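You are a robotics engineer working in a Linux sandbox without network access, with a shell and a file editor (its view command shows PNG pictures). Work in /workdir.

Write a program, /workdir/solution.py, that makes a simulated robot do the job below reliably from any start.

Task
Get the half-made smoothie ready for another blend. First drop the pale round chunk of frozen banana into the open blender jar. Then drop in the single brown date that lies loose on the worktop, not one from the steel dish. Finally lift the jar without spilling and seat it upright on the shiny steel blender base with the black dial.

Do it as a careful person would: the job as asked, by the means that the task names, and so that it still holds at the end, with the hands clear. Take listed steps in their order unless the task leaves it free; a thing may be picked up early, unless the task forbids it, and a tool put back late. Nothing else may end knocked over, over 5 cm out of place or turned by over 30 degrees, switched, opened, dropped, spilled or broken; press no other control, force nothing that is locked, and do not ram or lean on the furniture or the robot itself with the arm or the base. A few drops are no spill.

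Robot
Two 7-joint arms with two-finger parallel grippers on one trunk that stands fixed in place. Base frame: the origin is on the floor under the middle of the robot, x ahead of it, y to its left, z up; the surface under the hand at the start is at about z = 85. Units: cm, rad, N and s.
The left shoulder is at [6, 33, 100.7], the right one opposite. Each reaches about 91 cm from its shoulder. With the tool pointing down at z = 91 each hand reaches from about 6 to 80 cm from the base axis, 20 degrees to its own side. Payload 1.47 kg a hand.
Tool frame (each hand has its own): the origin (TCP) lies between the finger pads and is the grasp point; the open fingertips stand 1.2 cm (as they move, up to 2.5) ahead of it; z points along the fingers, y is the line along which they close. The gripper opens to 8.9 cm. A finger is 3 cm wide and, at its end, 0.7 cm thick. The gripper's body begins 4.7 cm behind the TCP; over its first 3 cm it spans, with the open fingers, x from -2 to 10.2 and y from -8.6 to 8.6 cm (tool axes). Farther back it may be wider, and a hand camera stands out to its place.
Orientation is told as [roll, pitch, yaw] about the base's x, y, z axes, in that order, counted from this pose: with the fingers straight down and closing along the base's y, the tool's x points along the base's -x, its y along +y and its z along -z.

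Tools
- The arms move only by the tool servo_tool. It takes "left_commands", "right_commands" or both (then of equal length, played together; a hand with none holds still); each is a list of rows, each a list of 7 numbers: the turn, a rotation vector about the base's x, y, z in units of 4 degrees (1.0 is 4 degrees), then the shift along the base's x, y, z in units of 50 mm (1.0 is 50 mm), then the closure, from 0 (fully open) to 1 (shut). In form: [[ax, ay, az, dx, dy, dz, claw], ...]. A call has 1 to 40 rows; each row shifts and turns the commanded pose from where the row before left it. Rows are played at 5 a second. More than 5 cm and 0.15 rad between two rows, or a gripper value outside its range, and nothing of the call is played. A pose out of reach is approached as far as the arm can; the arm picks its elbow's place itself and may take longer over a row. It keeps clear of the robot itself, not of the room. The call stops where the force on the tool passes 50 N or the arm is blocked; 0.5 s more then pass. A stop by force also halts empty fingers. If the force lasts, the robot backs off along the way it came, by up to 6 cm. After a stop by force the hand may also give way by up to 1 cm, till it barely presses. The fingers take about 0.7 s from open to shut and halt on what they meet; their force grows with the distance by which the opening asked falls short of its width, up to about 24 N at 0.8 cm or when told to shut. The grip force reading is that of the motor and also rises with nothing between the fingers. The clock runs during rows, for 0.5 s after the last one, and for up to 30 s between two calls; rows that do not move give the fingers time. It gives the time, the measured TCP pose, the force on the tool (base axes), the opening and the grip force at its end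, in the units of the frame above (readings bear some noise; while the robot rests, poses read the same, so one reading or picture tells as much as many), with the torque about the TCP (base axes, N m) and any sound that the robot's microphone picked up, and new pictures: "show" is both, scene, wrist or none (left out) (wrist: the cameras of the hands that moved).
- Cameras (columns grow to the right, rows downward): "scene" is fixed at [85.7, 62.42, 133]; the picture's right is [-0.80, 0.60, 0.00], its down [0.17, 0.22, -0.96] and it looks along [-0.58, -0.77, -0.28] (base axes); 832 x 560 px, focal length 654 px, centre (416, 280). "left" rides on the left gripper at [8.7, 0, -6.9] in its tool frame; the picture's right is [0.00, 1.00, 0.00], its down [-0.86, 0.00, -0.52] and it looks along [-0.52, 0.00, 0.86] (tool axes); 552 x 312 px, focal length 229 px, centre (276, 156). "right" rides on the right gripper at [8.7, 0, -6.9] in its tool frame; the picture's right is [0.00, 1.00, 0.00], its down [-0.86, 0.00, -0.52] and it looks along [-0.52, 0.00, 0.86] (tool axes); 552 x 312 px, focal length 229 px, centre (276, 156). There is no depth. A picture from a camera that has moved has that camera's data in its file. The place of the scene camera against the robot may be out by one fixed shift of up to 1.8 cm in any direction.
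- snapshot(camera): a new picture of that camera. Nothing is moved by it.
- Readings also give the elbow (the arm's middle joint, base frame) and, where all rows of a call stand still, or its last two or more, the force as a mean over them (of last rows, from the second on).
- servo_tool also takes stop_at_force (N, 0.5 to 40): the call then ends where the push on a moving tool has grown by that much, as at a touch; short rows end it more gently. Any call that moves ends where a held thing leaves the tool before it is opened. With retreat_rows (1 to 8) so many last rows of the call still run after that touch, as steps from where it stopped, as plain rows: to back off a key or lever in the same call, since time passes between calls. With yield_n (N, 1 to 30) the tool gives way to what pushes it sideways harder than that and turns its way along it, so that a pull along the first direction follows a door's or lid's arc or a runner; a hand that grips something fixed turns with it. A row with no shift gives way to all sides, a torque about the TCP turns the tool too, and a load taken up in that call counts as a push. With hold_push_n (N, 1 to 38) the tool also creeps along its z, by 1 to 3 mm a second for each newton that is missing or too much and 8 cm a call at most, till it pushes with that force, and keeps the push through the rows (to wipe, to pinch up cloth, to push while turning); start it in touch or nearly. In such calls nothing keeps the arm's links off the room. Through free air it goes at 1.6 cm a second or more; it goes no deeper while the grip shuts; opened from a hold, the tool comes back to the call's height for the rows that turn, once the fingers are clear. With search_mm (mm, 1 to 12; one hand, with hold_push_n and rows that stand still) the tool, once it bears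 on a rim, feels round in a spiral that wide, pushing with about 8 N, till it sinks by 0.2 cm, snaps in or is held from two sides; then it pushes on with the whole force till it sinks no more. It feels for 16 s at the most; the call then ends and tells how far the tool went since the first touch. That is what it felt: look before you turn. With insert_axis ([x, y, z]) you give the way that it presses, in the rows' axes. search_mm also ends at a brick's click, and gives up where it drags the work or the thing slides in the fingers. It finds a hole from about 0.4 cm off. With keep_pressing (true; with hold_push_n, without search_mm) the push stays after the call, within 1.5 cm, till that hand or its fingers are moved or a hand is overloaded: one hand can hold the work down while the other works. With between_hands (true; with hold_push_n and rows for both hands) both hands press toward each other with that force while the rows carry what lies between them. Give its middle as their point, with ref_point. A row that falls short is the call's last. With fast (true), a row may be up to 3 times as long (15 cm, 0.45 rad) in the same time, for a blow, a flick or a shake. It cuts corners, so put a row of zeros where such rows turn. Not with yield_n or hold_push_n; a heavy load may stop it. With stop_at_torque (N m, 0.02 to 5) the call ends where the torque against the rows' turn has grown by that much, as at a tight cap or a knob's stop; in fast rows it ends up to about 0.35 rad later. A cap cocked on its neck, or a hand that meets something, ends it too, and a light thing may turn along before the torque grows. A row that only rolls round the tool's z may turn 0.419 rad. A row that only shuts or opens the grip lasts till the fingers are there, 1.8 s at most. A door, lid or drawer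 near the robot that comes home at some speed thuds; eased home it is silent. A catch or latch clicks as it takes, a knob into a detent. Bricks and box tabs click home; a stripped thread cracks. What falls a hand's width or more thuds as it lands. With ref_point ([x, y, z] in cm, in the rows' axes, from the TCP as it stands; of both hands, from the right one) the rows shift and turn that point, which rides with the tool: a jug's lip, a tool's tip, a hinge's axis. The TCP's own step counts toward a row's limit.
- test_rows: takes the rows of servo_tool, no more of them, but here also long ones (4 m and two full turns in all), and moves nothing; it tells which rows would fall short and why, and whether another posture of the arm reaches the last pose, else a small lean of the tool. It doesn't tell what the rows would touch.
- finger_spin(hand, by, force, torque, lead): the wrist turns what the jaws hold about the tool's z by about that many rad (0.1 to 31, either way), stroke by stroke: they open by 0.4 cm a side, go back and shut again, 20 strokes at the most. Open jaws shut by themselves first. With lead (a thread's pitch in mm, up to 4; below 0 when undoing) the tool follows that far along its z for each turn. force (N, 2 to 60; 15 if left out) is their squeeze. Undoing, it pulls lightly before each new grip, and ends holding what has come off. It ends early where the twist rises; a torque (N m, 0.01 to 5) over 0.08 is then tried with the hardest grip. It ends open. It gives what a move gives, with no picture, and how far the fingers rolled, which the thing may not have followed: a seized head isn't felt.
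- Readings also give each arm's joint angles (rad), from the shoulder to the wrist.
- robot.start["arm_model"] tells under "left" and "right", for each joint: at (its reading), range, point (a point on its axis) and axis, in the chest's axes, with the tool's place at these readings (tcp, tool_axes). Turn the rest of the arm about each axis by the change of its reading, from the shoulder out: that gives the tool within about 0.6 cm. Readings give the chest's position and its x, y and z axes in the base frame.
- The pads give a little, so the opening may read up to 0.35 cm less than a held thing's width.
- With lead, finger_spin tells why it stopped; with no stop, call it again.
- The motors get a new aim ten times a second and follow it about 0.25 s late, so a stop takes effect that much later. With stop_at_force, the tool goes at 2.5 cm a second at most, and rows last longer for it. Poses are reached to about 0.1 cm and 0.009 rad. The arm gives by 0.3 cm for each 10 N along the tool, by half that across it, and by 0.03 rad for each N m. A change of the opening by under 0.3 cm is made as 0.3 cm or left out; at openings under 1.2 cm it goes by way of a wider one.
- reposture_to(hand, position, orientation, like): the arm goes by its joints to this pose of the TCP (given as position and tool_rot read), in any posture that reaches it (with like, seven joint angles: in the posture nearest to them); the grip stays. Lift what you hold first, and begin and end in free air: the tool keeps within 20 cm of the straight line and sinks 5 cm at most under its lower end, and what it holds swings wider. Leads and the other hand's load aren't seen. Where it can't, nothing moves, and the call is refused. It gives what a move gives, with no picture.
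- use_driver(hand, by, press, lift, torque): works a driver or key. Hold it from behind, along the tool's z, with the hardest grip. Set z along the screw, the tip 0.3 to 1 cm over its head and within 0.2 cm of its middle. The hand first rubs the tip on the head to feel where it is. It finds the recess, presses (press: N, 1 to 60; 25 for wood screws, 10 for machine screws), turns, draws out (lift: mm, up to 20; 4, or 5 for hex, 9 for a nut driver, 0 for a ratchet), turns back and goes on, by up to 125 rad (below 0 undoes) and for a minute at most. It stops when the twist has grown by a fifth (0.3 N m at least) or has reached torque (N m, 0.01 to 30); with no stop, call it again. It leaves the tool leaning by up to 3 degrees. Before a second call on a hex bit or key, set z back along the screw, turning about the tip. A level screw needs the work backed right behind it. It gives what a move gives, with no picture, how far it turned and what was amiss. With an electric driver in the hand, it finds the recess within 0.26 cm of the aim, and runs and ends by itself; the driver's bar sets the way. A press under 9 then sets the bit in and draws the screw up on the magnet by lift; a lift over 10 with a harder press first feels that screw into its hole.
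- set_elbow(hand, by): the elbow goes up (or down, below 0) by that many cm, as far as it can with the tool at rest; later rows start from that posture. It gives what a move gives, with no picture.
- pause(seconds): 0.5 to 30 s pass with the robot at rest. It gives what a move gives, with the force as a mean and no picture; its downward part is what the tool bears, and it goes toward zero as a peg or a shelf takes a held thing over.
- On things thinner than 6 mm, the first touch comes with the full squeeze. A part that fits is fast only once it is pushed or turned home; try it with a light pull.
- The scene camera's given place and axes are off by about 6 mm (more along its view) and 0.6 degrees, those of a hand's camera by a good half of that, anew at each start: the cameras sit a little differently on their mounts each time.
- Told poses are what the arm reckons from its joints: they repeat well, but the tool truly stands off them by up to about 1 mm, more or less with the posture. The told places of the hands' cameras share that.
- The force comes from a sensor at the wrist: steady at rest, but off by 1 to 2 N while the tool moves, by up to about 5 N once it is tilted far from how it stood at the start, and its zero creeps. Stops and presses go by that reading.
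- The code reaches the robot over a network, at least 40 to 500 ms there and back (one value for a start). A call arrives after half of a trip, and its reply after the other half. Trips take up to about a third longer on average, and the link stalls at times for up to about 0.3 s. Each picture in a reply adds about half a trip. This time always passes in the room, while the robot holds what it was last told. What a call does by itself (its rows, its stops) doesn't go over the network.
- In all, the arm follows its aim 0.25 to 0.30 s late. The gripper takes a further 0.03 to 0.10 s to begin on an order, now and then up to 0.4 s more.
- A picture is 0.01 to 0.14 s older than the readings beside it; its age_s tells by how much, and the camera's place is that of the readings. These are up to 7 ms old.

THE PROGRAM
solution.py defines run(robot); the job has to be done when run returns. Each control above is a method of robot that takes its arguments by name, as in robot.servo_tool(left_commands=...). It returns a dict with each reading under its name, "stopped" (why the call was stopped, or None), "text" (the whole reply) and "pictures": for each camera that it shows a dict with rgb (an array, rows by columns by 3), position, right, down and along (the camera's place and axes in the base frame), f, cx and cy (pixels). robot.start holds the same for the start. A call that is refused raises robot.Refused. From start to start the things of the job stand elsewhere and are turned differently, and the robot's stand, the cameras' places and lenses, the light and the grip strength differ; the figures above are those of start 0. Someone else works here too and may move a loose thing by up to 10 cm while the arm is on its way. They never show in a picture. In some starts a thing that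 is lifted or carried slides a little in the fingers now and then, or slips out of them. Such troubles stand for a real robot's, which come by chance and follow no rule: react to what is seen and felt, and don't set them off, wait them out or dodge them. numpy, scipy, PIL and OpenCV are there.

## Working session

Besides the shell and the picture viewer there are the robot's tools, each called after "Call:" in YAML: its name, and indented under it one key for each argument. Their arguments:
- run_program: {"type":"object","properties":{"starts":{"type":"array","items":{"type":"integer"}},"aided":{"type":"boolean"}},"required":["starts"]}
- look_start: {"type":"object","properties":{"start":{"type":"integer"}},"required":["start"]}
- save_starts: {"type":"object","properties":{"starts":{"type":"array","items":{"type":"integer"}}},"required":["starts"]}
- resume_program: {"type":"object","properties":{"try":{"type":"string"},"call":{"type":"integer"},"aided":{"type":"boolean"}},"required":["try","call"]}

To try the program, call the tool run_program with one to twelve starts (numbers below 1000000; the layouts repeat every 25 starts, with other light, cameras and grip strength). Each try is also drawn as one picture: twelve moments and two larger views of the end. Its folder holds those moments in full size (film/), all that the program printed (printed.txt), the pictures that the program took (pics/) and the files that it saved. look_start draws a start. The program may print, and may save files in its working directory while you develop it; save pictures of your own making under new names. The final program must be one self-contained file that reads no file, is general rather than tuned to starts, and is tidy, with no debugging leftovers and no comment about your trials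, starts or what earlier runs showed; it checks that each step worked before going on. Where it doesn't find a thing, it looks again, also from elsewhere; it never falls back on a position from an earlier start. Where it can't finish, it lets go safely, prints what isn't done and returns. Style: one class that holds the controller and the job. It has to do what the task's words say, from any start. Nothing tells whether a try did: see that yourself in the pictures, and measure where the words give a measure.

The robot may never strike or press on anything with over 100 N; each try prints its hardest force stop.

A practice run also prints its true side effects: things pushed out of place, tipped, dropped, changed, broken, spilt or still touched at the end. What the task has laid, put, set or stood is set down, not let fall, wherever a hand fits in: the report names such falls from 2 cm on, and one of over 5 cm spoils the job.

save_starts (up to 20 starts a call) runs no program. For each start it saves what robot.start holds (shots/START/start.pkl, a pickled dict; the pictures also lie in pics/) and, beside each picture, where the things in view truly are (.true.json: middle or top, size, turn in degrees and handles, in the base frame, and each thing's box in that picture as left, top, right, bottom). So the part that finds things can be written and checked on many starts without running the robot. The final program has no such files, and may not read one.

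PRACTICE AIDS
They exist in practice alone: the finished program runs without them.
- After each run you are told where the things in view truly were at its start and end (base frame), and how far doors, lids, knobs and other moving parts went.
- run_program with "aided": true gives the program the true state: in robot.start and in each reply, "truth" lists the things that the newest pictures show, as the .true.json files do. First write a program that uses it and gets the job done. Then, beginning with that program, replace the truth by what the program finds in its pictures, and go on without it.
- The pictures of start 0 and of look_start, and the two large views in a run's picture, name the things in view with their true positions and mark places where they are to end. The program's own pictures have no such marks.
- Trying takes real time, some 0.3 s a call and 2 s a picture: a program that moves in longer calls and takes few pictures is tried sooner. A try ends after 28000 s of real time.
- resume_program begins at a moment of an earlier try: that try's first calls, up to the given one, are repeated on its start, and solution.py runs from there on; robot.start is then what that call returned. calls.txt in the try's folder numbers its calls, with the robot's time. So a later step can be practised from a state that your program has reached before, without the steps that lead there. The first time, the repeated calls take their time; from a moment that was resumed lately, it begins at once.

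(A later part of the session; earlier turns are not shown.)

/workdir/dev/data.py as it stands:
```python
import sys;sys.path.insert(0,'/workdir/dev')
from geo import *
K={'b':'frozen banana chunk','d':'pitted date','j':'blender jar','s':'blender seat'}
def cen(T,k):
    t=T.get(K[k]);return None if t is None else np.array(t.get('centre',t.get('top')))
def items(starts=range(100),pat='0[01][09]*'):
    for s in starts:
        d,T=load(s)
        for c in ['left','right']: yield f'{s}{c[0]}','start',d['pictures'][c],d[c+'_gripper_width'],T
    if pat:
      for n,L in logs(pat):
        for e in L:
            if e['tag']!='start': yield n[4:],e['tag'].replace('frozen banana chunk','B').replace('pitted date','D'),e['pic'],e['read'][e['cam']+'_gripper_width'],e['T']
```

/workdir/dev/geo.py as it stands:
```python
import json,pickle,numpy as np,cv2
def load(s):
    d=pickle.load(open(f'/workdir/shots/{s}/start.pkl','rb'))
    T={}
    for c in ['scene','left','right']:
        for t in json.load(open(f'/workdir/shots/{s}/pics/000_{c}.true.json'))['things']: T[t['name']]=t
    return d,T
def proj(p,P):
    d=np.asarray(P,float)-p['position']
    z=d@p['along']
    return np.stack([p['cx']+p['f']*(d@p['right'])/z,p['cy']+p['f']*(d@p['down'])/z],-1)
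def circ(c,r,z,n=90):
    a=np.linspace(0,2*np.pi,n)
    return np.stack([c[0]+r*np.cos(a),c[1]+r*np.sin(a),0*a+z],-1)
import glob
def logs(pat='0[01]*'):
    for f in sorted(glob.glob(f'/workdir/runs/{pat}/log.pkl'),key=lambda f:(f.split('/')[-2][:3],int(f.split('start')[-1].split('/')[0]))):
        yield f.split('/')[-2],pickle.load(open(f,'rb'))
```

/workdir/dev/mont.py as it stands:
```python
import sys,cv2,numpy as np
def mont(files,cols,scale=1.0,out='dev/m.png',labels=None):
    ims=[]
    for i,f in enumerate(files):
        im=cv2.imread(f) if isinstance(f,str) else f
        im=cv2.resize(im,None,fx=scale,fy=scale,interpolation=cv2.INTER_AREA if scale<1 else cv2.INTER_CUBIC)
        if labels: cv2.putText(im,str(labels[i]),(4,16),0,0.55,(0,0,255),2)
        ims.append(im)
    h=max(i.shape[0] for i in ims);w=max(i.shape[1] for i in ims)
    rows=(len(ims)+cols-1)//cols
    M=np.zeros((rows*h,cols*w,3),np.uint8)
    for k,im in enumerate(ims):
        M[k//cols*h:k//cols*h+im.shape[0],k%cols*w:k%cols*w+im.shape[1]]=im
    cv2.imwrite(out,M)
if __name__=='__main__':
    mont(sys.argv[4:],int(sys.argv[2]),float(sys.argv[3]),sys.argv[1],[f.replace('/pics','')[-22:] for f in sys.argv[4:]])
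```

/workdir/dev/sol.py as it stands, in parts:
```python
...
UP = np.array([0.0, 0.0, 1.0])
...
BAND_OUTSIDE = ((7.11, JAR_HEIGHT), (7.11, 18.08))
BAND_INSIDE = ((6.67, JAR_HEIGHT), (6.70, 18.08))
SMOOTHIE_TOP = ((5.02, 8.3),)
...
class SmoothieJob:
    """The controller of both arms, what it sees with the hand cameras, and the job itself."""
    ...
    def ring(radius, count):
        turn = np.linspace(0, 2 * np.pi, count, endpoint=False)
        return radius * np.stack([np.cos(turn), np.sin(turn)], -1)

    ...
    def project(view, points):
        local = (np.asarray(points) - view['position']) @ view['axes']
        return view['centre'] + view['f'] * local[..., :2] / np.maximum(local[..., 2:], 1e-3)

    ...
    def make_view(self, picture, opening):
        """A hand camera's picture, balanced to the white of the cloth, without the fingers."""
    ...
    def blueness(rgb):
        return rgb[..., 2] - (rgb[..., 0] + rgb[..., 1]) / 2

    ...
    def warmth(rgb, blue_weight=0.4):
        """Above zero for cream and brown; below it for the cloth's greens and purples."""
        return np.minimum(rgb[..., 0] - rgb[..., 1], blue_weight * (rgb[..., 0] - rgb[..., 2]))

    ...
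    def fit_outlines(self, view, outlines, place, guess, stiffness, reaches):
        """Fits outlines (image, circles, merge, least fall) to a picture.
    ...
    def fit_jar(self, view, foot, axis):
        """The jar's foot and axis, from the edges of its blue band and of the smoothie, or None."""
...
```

```bash
cd /workdir; sed -n '/> pinch_jar/,/< seat_jar/p' runs/014_start10/log.txt | grep -v "spot_collar\|fit_seat\|locate_seat\|^ *> " | sed 's/< measure_held True//; s/  */ /g' | cut -c1-175
```

```text
 [117.6] #28 l [ 44. 13.76 112.81 10.43 29.51 185.48] F [-0.4, 0.1, 0.3] w 4.39 0.0 
 < spot_rim (0.93,[50.5 6.07],0.00) 
 [121.2] #29 l [ 46.74 13.2 107.22 10.43 29.51 185.48] F [-0.4, 0.4, 0.4] w 4.39 0.0 
 < fit_jar ([50.52 5.8 84.39],[ 0. -0. 1.]) (85,95,78)
 [124.8] #30 l [ 50.13 12.03 101.7 10.43 29.51 185.48] F [-0.4, 0.1, 0.3] w 4.39 0.1 
 < fit_jar ([50.6 5.84 84.46],[-0. -0. 1.]) (57,67,63)
 [127.2] #31 l [ 50.11 12.06 101.7 10.43 29.51 185.42] F [-0.7, 2.3, 0.3] w 0.68 28.4 J[50.5, 5.8, 94.4] t0 y170.0 
 < fit_jar ([50.58 5.78 84.45],[ 0. -0. 1.]) (44,55,56)
 foot [50.58 5.78 84.99] tilt [ 0.09 -0.03] rim_t [ 0.67 6.49 -0.23] ax_t [ 28.28 9.16 -48.98]
 < pinch_jar True 
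 [130.3] #32 l [ 50.05 12. 104.62 10.31 29.56 185.19] F [-0.3, 0.0, -7.4] w 0.65 28.2 J[50.4, 5.6, 96.0] t0 y170.0 
 foot [50.22 1.39 85.21] tilt [ 2.42 10.56] rim_t [-0.46 6.86 2.71] ax_t [ 30.68 -1.56 -48.36]
 < bring_jar_over_seat False 
 [132.6] #33 l [ 49.63 10.09 114.18 4.53 31.23 182.21] F [-0.4, 0.3, 0.6] w 0.0 22.4 J[50.2, 7.8, 94.4] t0 y168.0 stopped in row 7 (left hand): the held thing left the tool; t
 [135.9] #34 l [ 49.56 12.56 123.4 -2.12 32.2 178.59] F [-0.4, 0.4, 0.8] w 0.0 22.6 
 [144.0] #35 l [ 49.58 12.56 108.53 -2.12 32.6 178.59] F [-0.5, 0.5, 0.8] w 0.0 22.6 
 [146.9] #36 l [ 49.6 12.55 106.79 -1.6 32.37 178.99] F [-0.6, 0.5, 0.7] w 0.0 22.8 
 [151.8] #37 l [ 49.58 12.53 102.99 -1.49 32.43 178.99] F [-0.4, 0.1, 0.9] w 0.0 23.0 
 foot [50.29 7.78 84.99] tilt [0.11 0.17] rim_t [0.84 4.72 0.1 ] ax_t [ 30.81 -1.32 -48.29]
 < lower False 
 [154.2] # l [ 49.58 12.56 102.95 -1.49 32.43 178.88] F [-0.7, -1.2, 0.5] w 4.32 0.0 J[50.3, 9.0, 94.8] t7 y168.0 
 [156.2] #38 l [ 44.2 12.39 111.48 -1.49 32.49 178.93] F [-0.4, 0.4, 0.7] w 4.36 0.1 J[50.6, 9.7, 94.4] t0 y-177.0 
 < put_jar_back None 
 [158.6] #39 l [ 69.89 6.91 114.42 -0.23 30.83 179.68] F [-0.8, 0.1, 0.3] w 4.36 0.1 
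 [161.4] #40 l [ 43.62 13.9 112.95 10.08 29.68 185.13] F [-0.3, -0.1, 0.5] w 4.36 0.1 
 < spot_rim (0.93,[50.53 9.72],0.00) 
 < pinch_jar False 
 [163.9] #41 l [ 69.95 6.96 114.56 -0.29 30.71 179.79] F [-0.5, -0.1, 1.5] w 4.36 0.1 
 [166.7] #42 l [ 43.56 17.85 112.93 10.54 29.68 185.31] F [-0.4, -0.1, 0.7] w 4.36 0.0 
 < spot_rim (1.02,[50.5 9.93],0.00) 
 [170.6] #43 l [ 46.72 17.15 107.38 10.31 29.51 185.19] F [-0.4, 0.1, 0.5] w 4.36 0.0 
 < fit_jar ([50.65 9.59 84.42],[0. 0. 1.]) (82,94,79)
 [174.4] #44 l [ 50.22 15.98 101.87 10.31 29.51 185.19] F [-0.4, 0.2, 0.4] w 4.36 0.2 
 < fit_jar ([50.67 9.66 84.45],[ 0. -0. 1.]) (57,68,65)
 [176.8] #45 l [ 50.2 16.01 101.88 10.49 29.51 185.19] F [-1.2, 1.7, 0.7] w 0.68 28.4 
 < fit_jar ([50.68 9.62 84.45],[ 0. -0. 1.]) (43,56,61)
 foot [50.68 9.62 85. ] tilt [ 0.03 -0.06] rim_t [ 0.61 6.57 -0.03] ax_t [ 28.3 9.22 -48.96]
 < pinch_jar True 
 [179.6] #46 l [ 50.2 16.03 104.83 10.08 29.62 185.13] F [-0.1, 0.1, -6.8] w 0.68 28.0 J[50.6, 9.8, 97.3] t1 y-177.0 
 foot [50.67 9.7 87.84] tilt [ 0.07 -0.37] rim_t [0.57 6.59 0.03] ax_t [ 28.4 9.17 -48.91]
 [183.4] #47 l [ 50.19 16.06 119.86 10.83 29.79 185.31] F [-0.7, -0.4, -7.1] w 0.59 27.2 J[50.9, 9.4, 110.4] t1 y-176.0 
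 foot [ 51.11 9.21 100.96] tilt [-1.02 0.24] rim_t [-0.34 6.6 1.82] ax_t [ 27.66 9.19 -49.33]
 < bring_jar_over_seat False 
 [191.0] #48 l [ 50.13 16.49 106.44 10.37 28.71 185.31] F [-0.5, 0.3, -6.8] w 0.59 28.1 J[50.6, 9.8, 97.0] t0 y-176.0 
 foot [50.72 9.81 87.57] tilt [-0.08 -0.2 ] rim_t [-0.33 6.6 1.74] ax_t [ 27.49 9.33 -49.4 ]
 [194.8] #49 l [ 50.12 16.34 104.73 10.6 28.48 185.42] F [-0.5, 0.2, -6.8] w 0.59 27.8 J[50.6, 9.7, 95.3] t0 y-176.0 
 foot [50.63 9.67 85.91] tilt [ 0.12 -0.22] rim_t [-0.34 6.6 1.71] ax_t [ 27.46 9.57 -49.37]
 [197.2] #50 l [ 50.03 16.33 103.84 10.71 28.59 185.42] F [-0.9, 0.3, -5.2] w 0.59 27.2 J[50.5, 9.6, 94.4] t0 y-176.0 stopped in row 7 ( 
 foot [50.63 9.58 85. ] tilt [-0.05 0.02] rim_t [-0.31 6.59 1.76] ax_t [ 27.43 9.42 -49.41]
 < lower True 
 [199.3] # l [ 50.13 16.29 103.78 10.71 28.59 185.42] F [-0.9, 0.0, 0.6] w 4.39 0.1 J[50.6, 9.7, 94.4] t0 y-176.0 
 [201.3] #51 l [ 45.25 17.68 112.49 10.83 28.59 185.53] F [-0.6, 0.2, 0.3] w 4.39 0.0 
 < put_jar_back None 
 [204.3] #52 l [ 69.93 6.94 114.49 0.11 31. 180.09] F [-0.8, 0.2, 0.4] w 4.39 0.2 
 [207.8] #53 l [ 43.93 17.64 112.91 10.37 29.56 185.19] F [-0.4, 0.1, 0.5] w 4.39 0.0 
 < spot_rim (1.01,[50.71 9.79],0.00) 
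 [211.5] #54 l [ 47.18 16.92 107.32 10.31 29.56 185.19] F [-0.3, -0.1, 0.5] w 4.39 0.1 
 < fit_jar ([50.65 9.57 84.38],[-0. -0. 1.]) (83,93,87)
 [215.1] #55 l [ 50.37 15.77 101.84 10.37 29.56 185.19] F [-0.5, 0.3, 0.7] w 4.39 0.0 
 < fit_jar ([50.65 9.61 84.45],[ 0. -0. 1.]) (60,67,62)
 [217.5] #56 l [ 50.32 15.77 101.86 10.49 29.56 185.02] F [-2.0, -0.1, 0.7] w 0.68 27.6 J[50.6, 9.5, 94.4] t0 y-175.0 
 < fit_jar ([50.69 9.41 84.46],[ 0.01 -0. 1. ]) (42,53,58)
 foot [50.69 9.41 85.01] tilt [0.41 0.05] rim_t [ 0.64 6.52 -0.06] ax_t [ 28.63 9.13 -48.78]
 < pinch_jar True 
 [220.3] #57 l [ 50.2 15.85 104.77 9.97 29.97 185.13] F [-0.8, 0.2, -6.7] w 0.68 28.1 J[50.6, 9.7, 97.3] t1 y-174.0 
 foot [50.66 9.59 87.86] tilt [ 0.17 -0.3 ] rim_t [ 0.62 6.52 -0.06] ax_t [ 28.74 9. -48.74]
 [224.1] #58 l [ 50.17 15.96 119.81 10.49 30.08 185.19] F [-0.7, 0.4, -6.6] w 0.68 28.0 J[50.6, 9.7, 112.4] t0 y-174.0 
 foot [ 50.66 9.71 103. ] tilt [-0.03 -0.23] rim_t [ 0.64 6.51 -0.11] ax_t [ 28.68 9.36 -48.71]
 [228.6] #59 l [ 73.36 13.32 119.16 11.12 30.08 185.59] F [-0.5, 0.1, -6.8] w 0.68 27.6 J[73.8, 7.0, 111.8] t0 y-174.0 
 foot [ 73.8 6.94 102.41] tilt [ 0.19 -0.02] rim_t [ 0.65 6.59 -0.1 ] ax_t [ 28.88 9.69 -48.53]
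 < bring_jar_over_seat True 
 [232.4] #60 l [ 73.27 13.29 116.2 11.12 30.08 185.59] F [-0.1, 0.1, -6.6] w 0.68 28.1 J[73.7, 7.0, 108.8] t0 y-174.0 
 foot [73.74 6.89 99.46] tilt [0.23 0.08] rim_t [ 0.69 6.57 -0.08] ax_t [ 28.92 9.59 -48.52]
 [234.7] #61 l [ 73.36 13.4 116.18 10.89 30.42 185.48] F [-0.6, 0.0, -6.8] w 0.68 28.2 J[73.8, 7.1, 108.8] t0 y-174.0 
 foot [73.91 7.06 99.39] tilt [-0.11 -0.18] rim_t [ 0.65 6.59 -0.07] ax_t [ 28.91 9.62 -48.53]
 [237.1] #62 l [ 73.3 13.34 116.14 10.89 30.42 185.48] F [-0.6, 0.5, -6.8] w 0.68 28.1 J[73.7, 7.0, 108.7] t0 y-174.0 
 foot [73.85 6.99 99.36] tilt [-0.12 -0.21] rim_t [ 0.65 6.61 -0.07] ax_t [ 28.89 9.66 -48.53]
 [240.7] #63 l [ 73.26 13.34 114.2 11.12 30.31 185.59] F [-0.8, 0.2, -4.4] w 0.68 27.1 J[73.7, 7.0, 106.8] t0 y-174.0 stopped in row 14 
 foot [73.78 6.97 97.41] tilt [-0.03 0.03] rim_t [ 0.64 6.55 -0.06] ax_t [ 28.89 9.62 -48.54]
 < lower True 
 < set_jar_in_seat True 
 [243.9] # l [ 73.27 13.34 114.19 11.12 30.31 185.59] F [-0.6, 0.4, 0.1] w 4.36 0.0 
 [245.7] #64 l [ 68.23 14.83 122.42 11.12 30.42 185.59] F [-0.2, 0.3, 0.0] w 4.36 0.1 
 < fit_jar ([73.82 6.99 96.79],[ 0. -0. 1.]) (92,97,80)
 < seat_jar None 
```

```bash
cd /workdir/dev; cat > showfit.py <<'E'
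from data import *
from mont import mont
import sol,sys
from sol import *
np.set_printoptions(precision=2,suppress=True,linewidth=170)
J=sol.SmoothieJob.__new__(sol.SmoothieJob)
ims=[];lab=[]
for n,L in logs(sys.argv[1]):
    for i in map(int,sys.argv[2:]):
        e=L[i];v=J.make_view(e['pic'],e['read']['left_gripper_width']);f=cen(e['T'],'j')-[0,0,9.4]
        r=J.fit_jar(v,f,UP);print(i,f,r,e['pic'].get('age_s'))
        im=e['pic']['rgb'][...,::-1].copy()
        if r is not None:
            for rad,h in BAND_OUTSIDE+SMOOTHIE_TOP:
                a=r[1];e1=np.cross([0,1,0],a);e1/=np.linalg.norm(e1)
                for p in J.project(v,r[0]+h*a+J.ring(rad,50)@[e1,np.cross(a,e1)]): cv2.circle(im,tuple(np.round(p).astype(int)),1,(0,0,255),-1)
        ims.append(im);lab.append(i)
mont(ims,3,1.1,'m1.png',lab)
E
python3 showfit.py 014_start10 31 32 33 37 47 59
```

```text
31 [50.5  5.8 85. ] (array([50.58,  5.78, 84.45]), array([ 0., -0.,  1.])) 0.047
32 [50.4  5.6 86.6] (array([50.52,  5.55, 86.02]), array([-0.  , -0.01,  1.  ])) 0.04
33 [50.2  7.8 85. ] (array([50.1 ,  7.42, 84.38]), array([0.02, 0.02, 1.  ])) 0.037
37 [50.2  7.8 85. ] (array([50.29,  7.77, 84.45]), array([0., 0., 1.])) 0.026
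47 [ 50.9   9.4 101. ] (array([ 51.11,   9.21, 100.42]), array([-0.02,  0.  ,  1.  ])) 0.029
59 [ 73.8   7.  102.4] (array([ 73.8 ,   6.94, 101.87]), array([ 0., -0.,  1.])) 0.022
```

View /workdir/dev/m1.png

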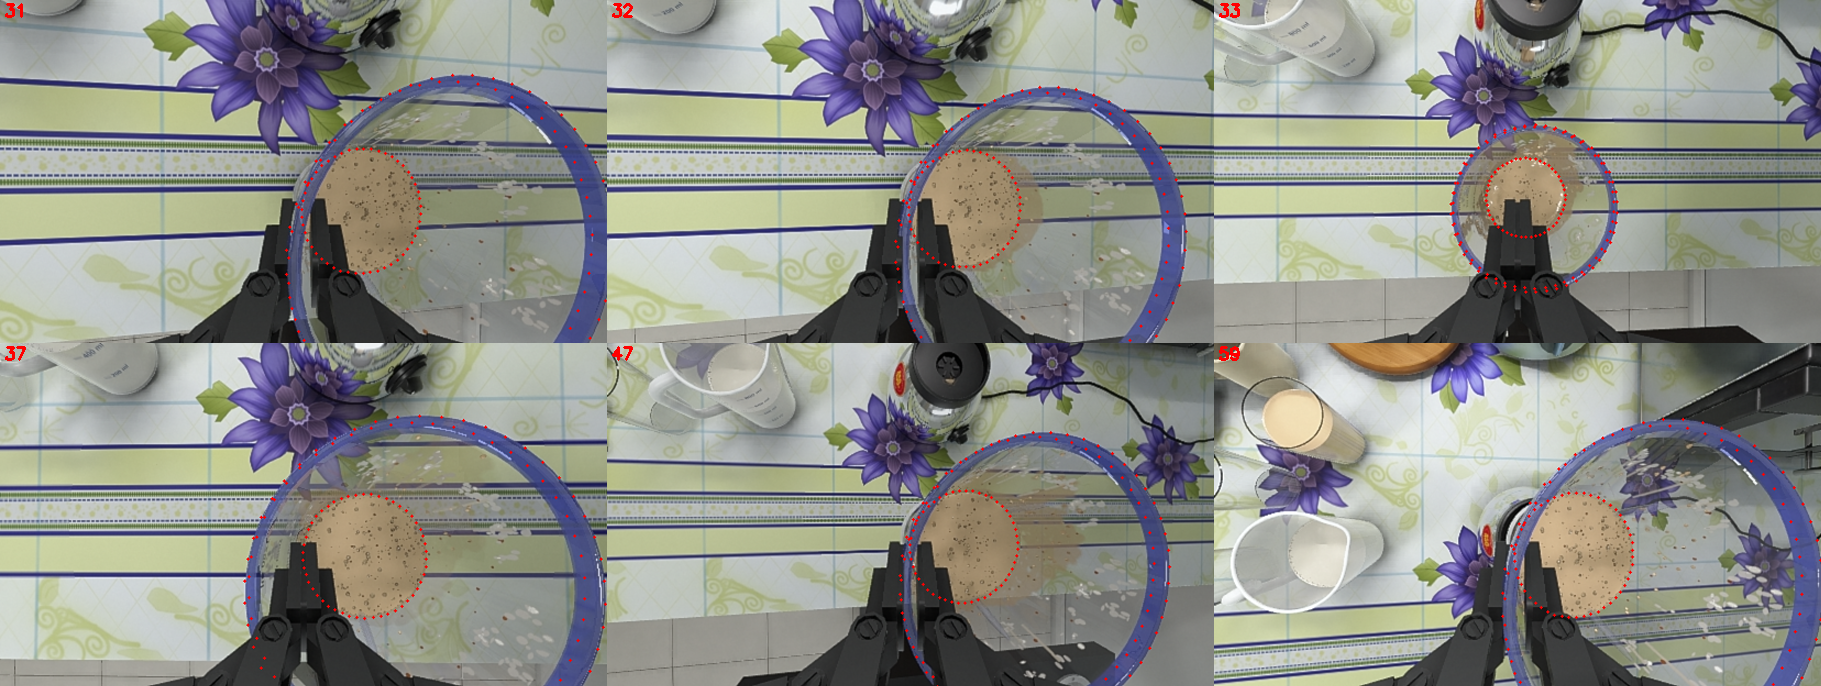

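```bash
cd /workdir/dev; cat > ev6.py <<'E'
from data import *
import sol,time,sys,os
from sol import *
np.set_printoptions(precision=2,suppress=True,linewidth=170)
J=sol.SmoothieJob.__new__(sol.SmoothieJob)
def place(u):
    t=np.r_[u[3:],1]/np.linalg.norm(np.r_[u[3:],1]);return u[:3]-18.8*t,t
def fit(v,f,a,reaches,n=3,st=[0.2,0.2,0.2,3,3]):
    b=J.blueness(v['rgb'])
    o=[(b,BAND_OUTSIDE,np.min,0.012),(-b,BAND_INSIDE,np.max,0.012),(J.warmth(v['rgb']),SMOOTHIE_TOP,np.min,0.003)][:n]
    return J.fit_outlines(v,o,place,np.r_[f+18.8*a,a[:2]/a[2]],st,reaches)
rng=np.random.default_rng(0)
cases=[]
for n,L in list(logs('0[01][09]*'))+list(logs('014*')):
    for i,e in enumerate(L):
        if (e['tag'] in ('jar lift','jar over','jar lift3') or 'bring' in e['tag'] or 'put_jar' in e['tag']) and 0.3<e['read']['left_gripper_width']<1.3:
            v=J.make_view(e['pic'],e['read']['left_gripper_width']);f=cen(e['T'],'j')-[0,0,9.4]
            r=max([fit(v,f+d,UP,(14,7,3,2)) for d in ([0,0,0],[.3,0,0],[-.3,0,0],[0,.3,0],[0,-.3,0],[0,0,.6],[0,0,-.6])]+[fit(v,f,UP,(45,30,14,7,3,2))],key=lambda r:sum(r[2]))
            cases.append((n+str(i),v,r,np.array(e['read']['left_position'])))
            if n=='014_start10' and i in (32,47): cases+=[cases[-1]]*5
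S=np.array([c[2][2] for c in cases]);print('true support',np.percentile(S,[0,5,50],axis=0).tolist(),np.percentile(S.sum(1),[0,5,50]))
B=np.array([np.degrees(fit(v,r[0],r[1],(7,3,2),2)[1]-r[1])[:2] for n,v,r,p in cases]);print('band only tilt diff',B.mean(0),B.std(0),np.abs(B).max(0))
P=[(Rotation.from_rotvec(rng.normal(size=3)*np.radians(3)),rng.normal(size=3)*[.3,.1,.2]+[0,0,rng.uniform(0,2.5)]) for _ in range(len(cases)*2)]
def staged(v,f,a,st=3):
    q=fit(v,f,a,(45,30,14,7,3),2,[0.2,0.2,0.2,st,st]);return fit(v,q[0],q[1],(7,4,3,2))
best=lambda *q:max(q,key=lambda r:sum(r[2]))
M={'old':lambda v,f,a:best(fit(v,f,a,(14,7,3,2)),fit(v,f,a,(45,30,14,7,3,2))),'staged':staged,'staged20':lambda v,f,a:staged(v,f,a,20),
 'sunk':lambda v,f,a:best(*[staged(v,f-k*a,a,10) for k in (0,1.2,2.4)]),'sunk3':lambda v,f,a:best(*[fit(v,f-k*a,a,(30,14,7,3,2)) for k in (0,1.2,2.4)])}
for name,m in M.items():
    ok=0;bad=[];t0=time.time()
    for (n,v,r,p),(R,t) in zip(cases*2,P):
        q=m(v,p+R.apply(r[0]-p)+t,R.apply(r[1]))
        if np.linalg.norm(q[0]-r[0])<0.15: ok+=1
        else: bad.append((int(sum(q[2])),*map(int,q[2]),float(round(np.linalg.norm(q[0]-r[0]),1)),n[4:]))
    print(name,ok,len(P),round((time.time()-t0)/len(P),3),sorted(bad)[::-1][:4])
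E
python3 ev6.py
```

```text
true support [[17.0, 20.0, 25.0], [25.700000000000003, 36.7, 25.0], [38.0, 51.0, 50.0]] [ 77.  117.7 140.5]
band only tilt diff [-0.33 -0.31] [0.84 1.51] [ 7.41 14.02]
old 160 176 0.111 [(92, 25, 23, 44, 0.7, 'start1032'), (92, 25, 23, 44, 0.7, 'start1032'), (82, 24, 18, 40, 4.4, 'start1032'), (82, 24, 18, 40, 4.4, 'start1032')]
staged 153 176 0.074 [(101, 60, 40, 1, 5.6, 'start1032'), (89, 29, 47, 13, 17.0, 'start1050'), (71, 48, 6, 17, 16.3, 'start1732'), (71, 30, 30, 11, 16.9, 'start1032')]
staged20 164 176 0.064 [(101, 60, 40, 1, 5.6, 'start1032'), (68, 47, 4, 17, 16.2, 'start1732'), (66, 35, 18, 13, 4.3, 'start1234'), (61, 40, 17, 4, 19.0, 'start1032')]
sunk 174 176 0.215 [(102, 60, 41, 1, 5.6, 'start1032'), (101, 60, 40, 1, 5.6, 'start1032')]
sunk3 162 176 0.193 [(92, 25, 23, 44, 0.7, 'start1032'), (92, 25, 23, 44, 0.7, 'start1032'), (82, 25, 16, 41, 4.4, 'start1032'), (82, 24, 18, 40, 4.4, 'start1032')]
```

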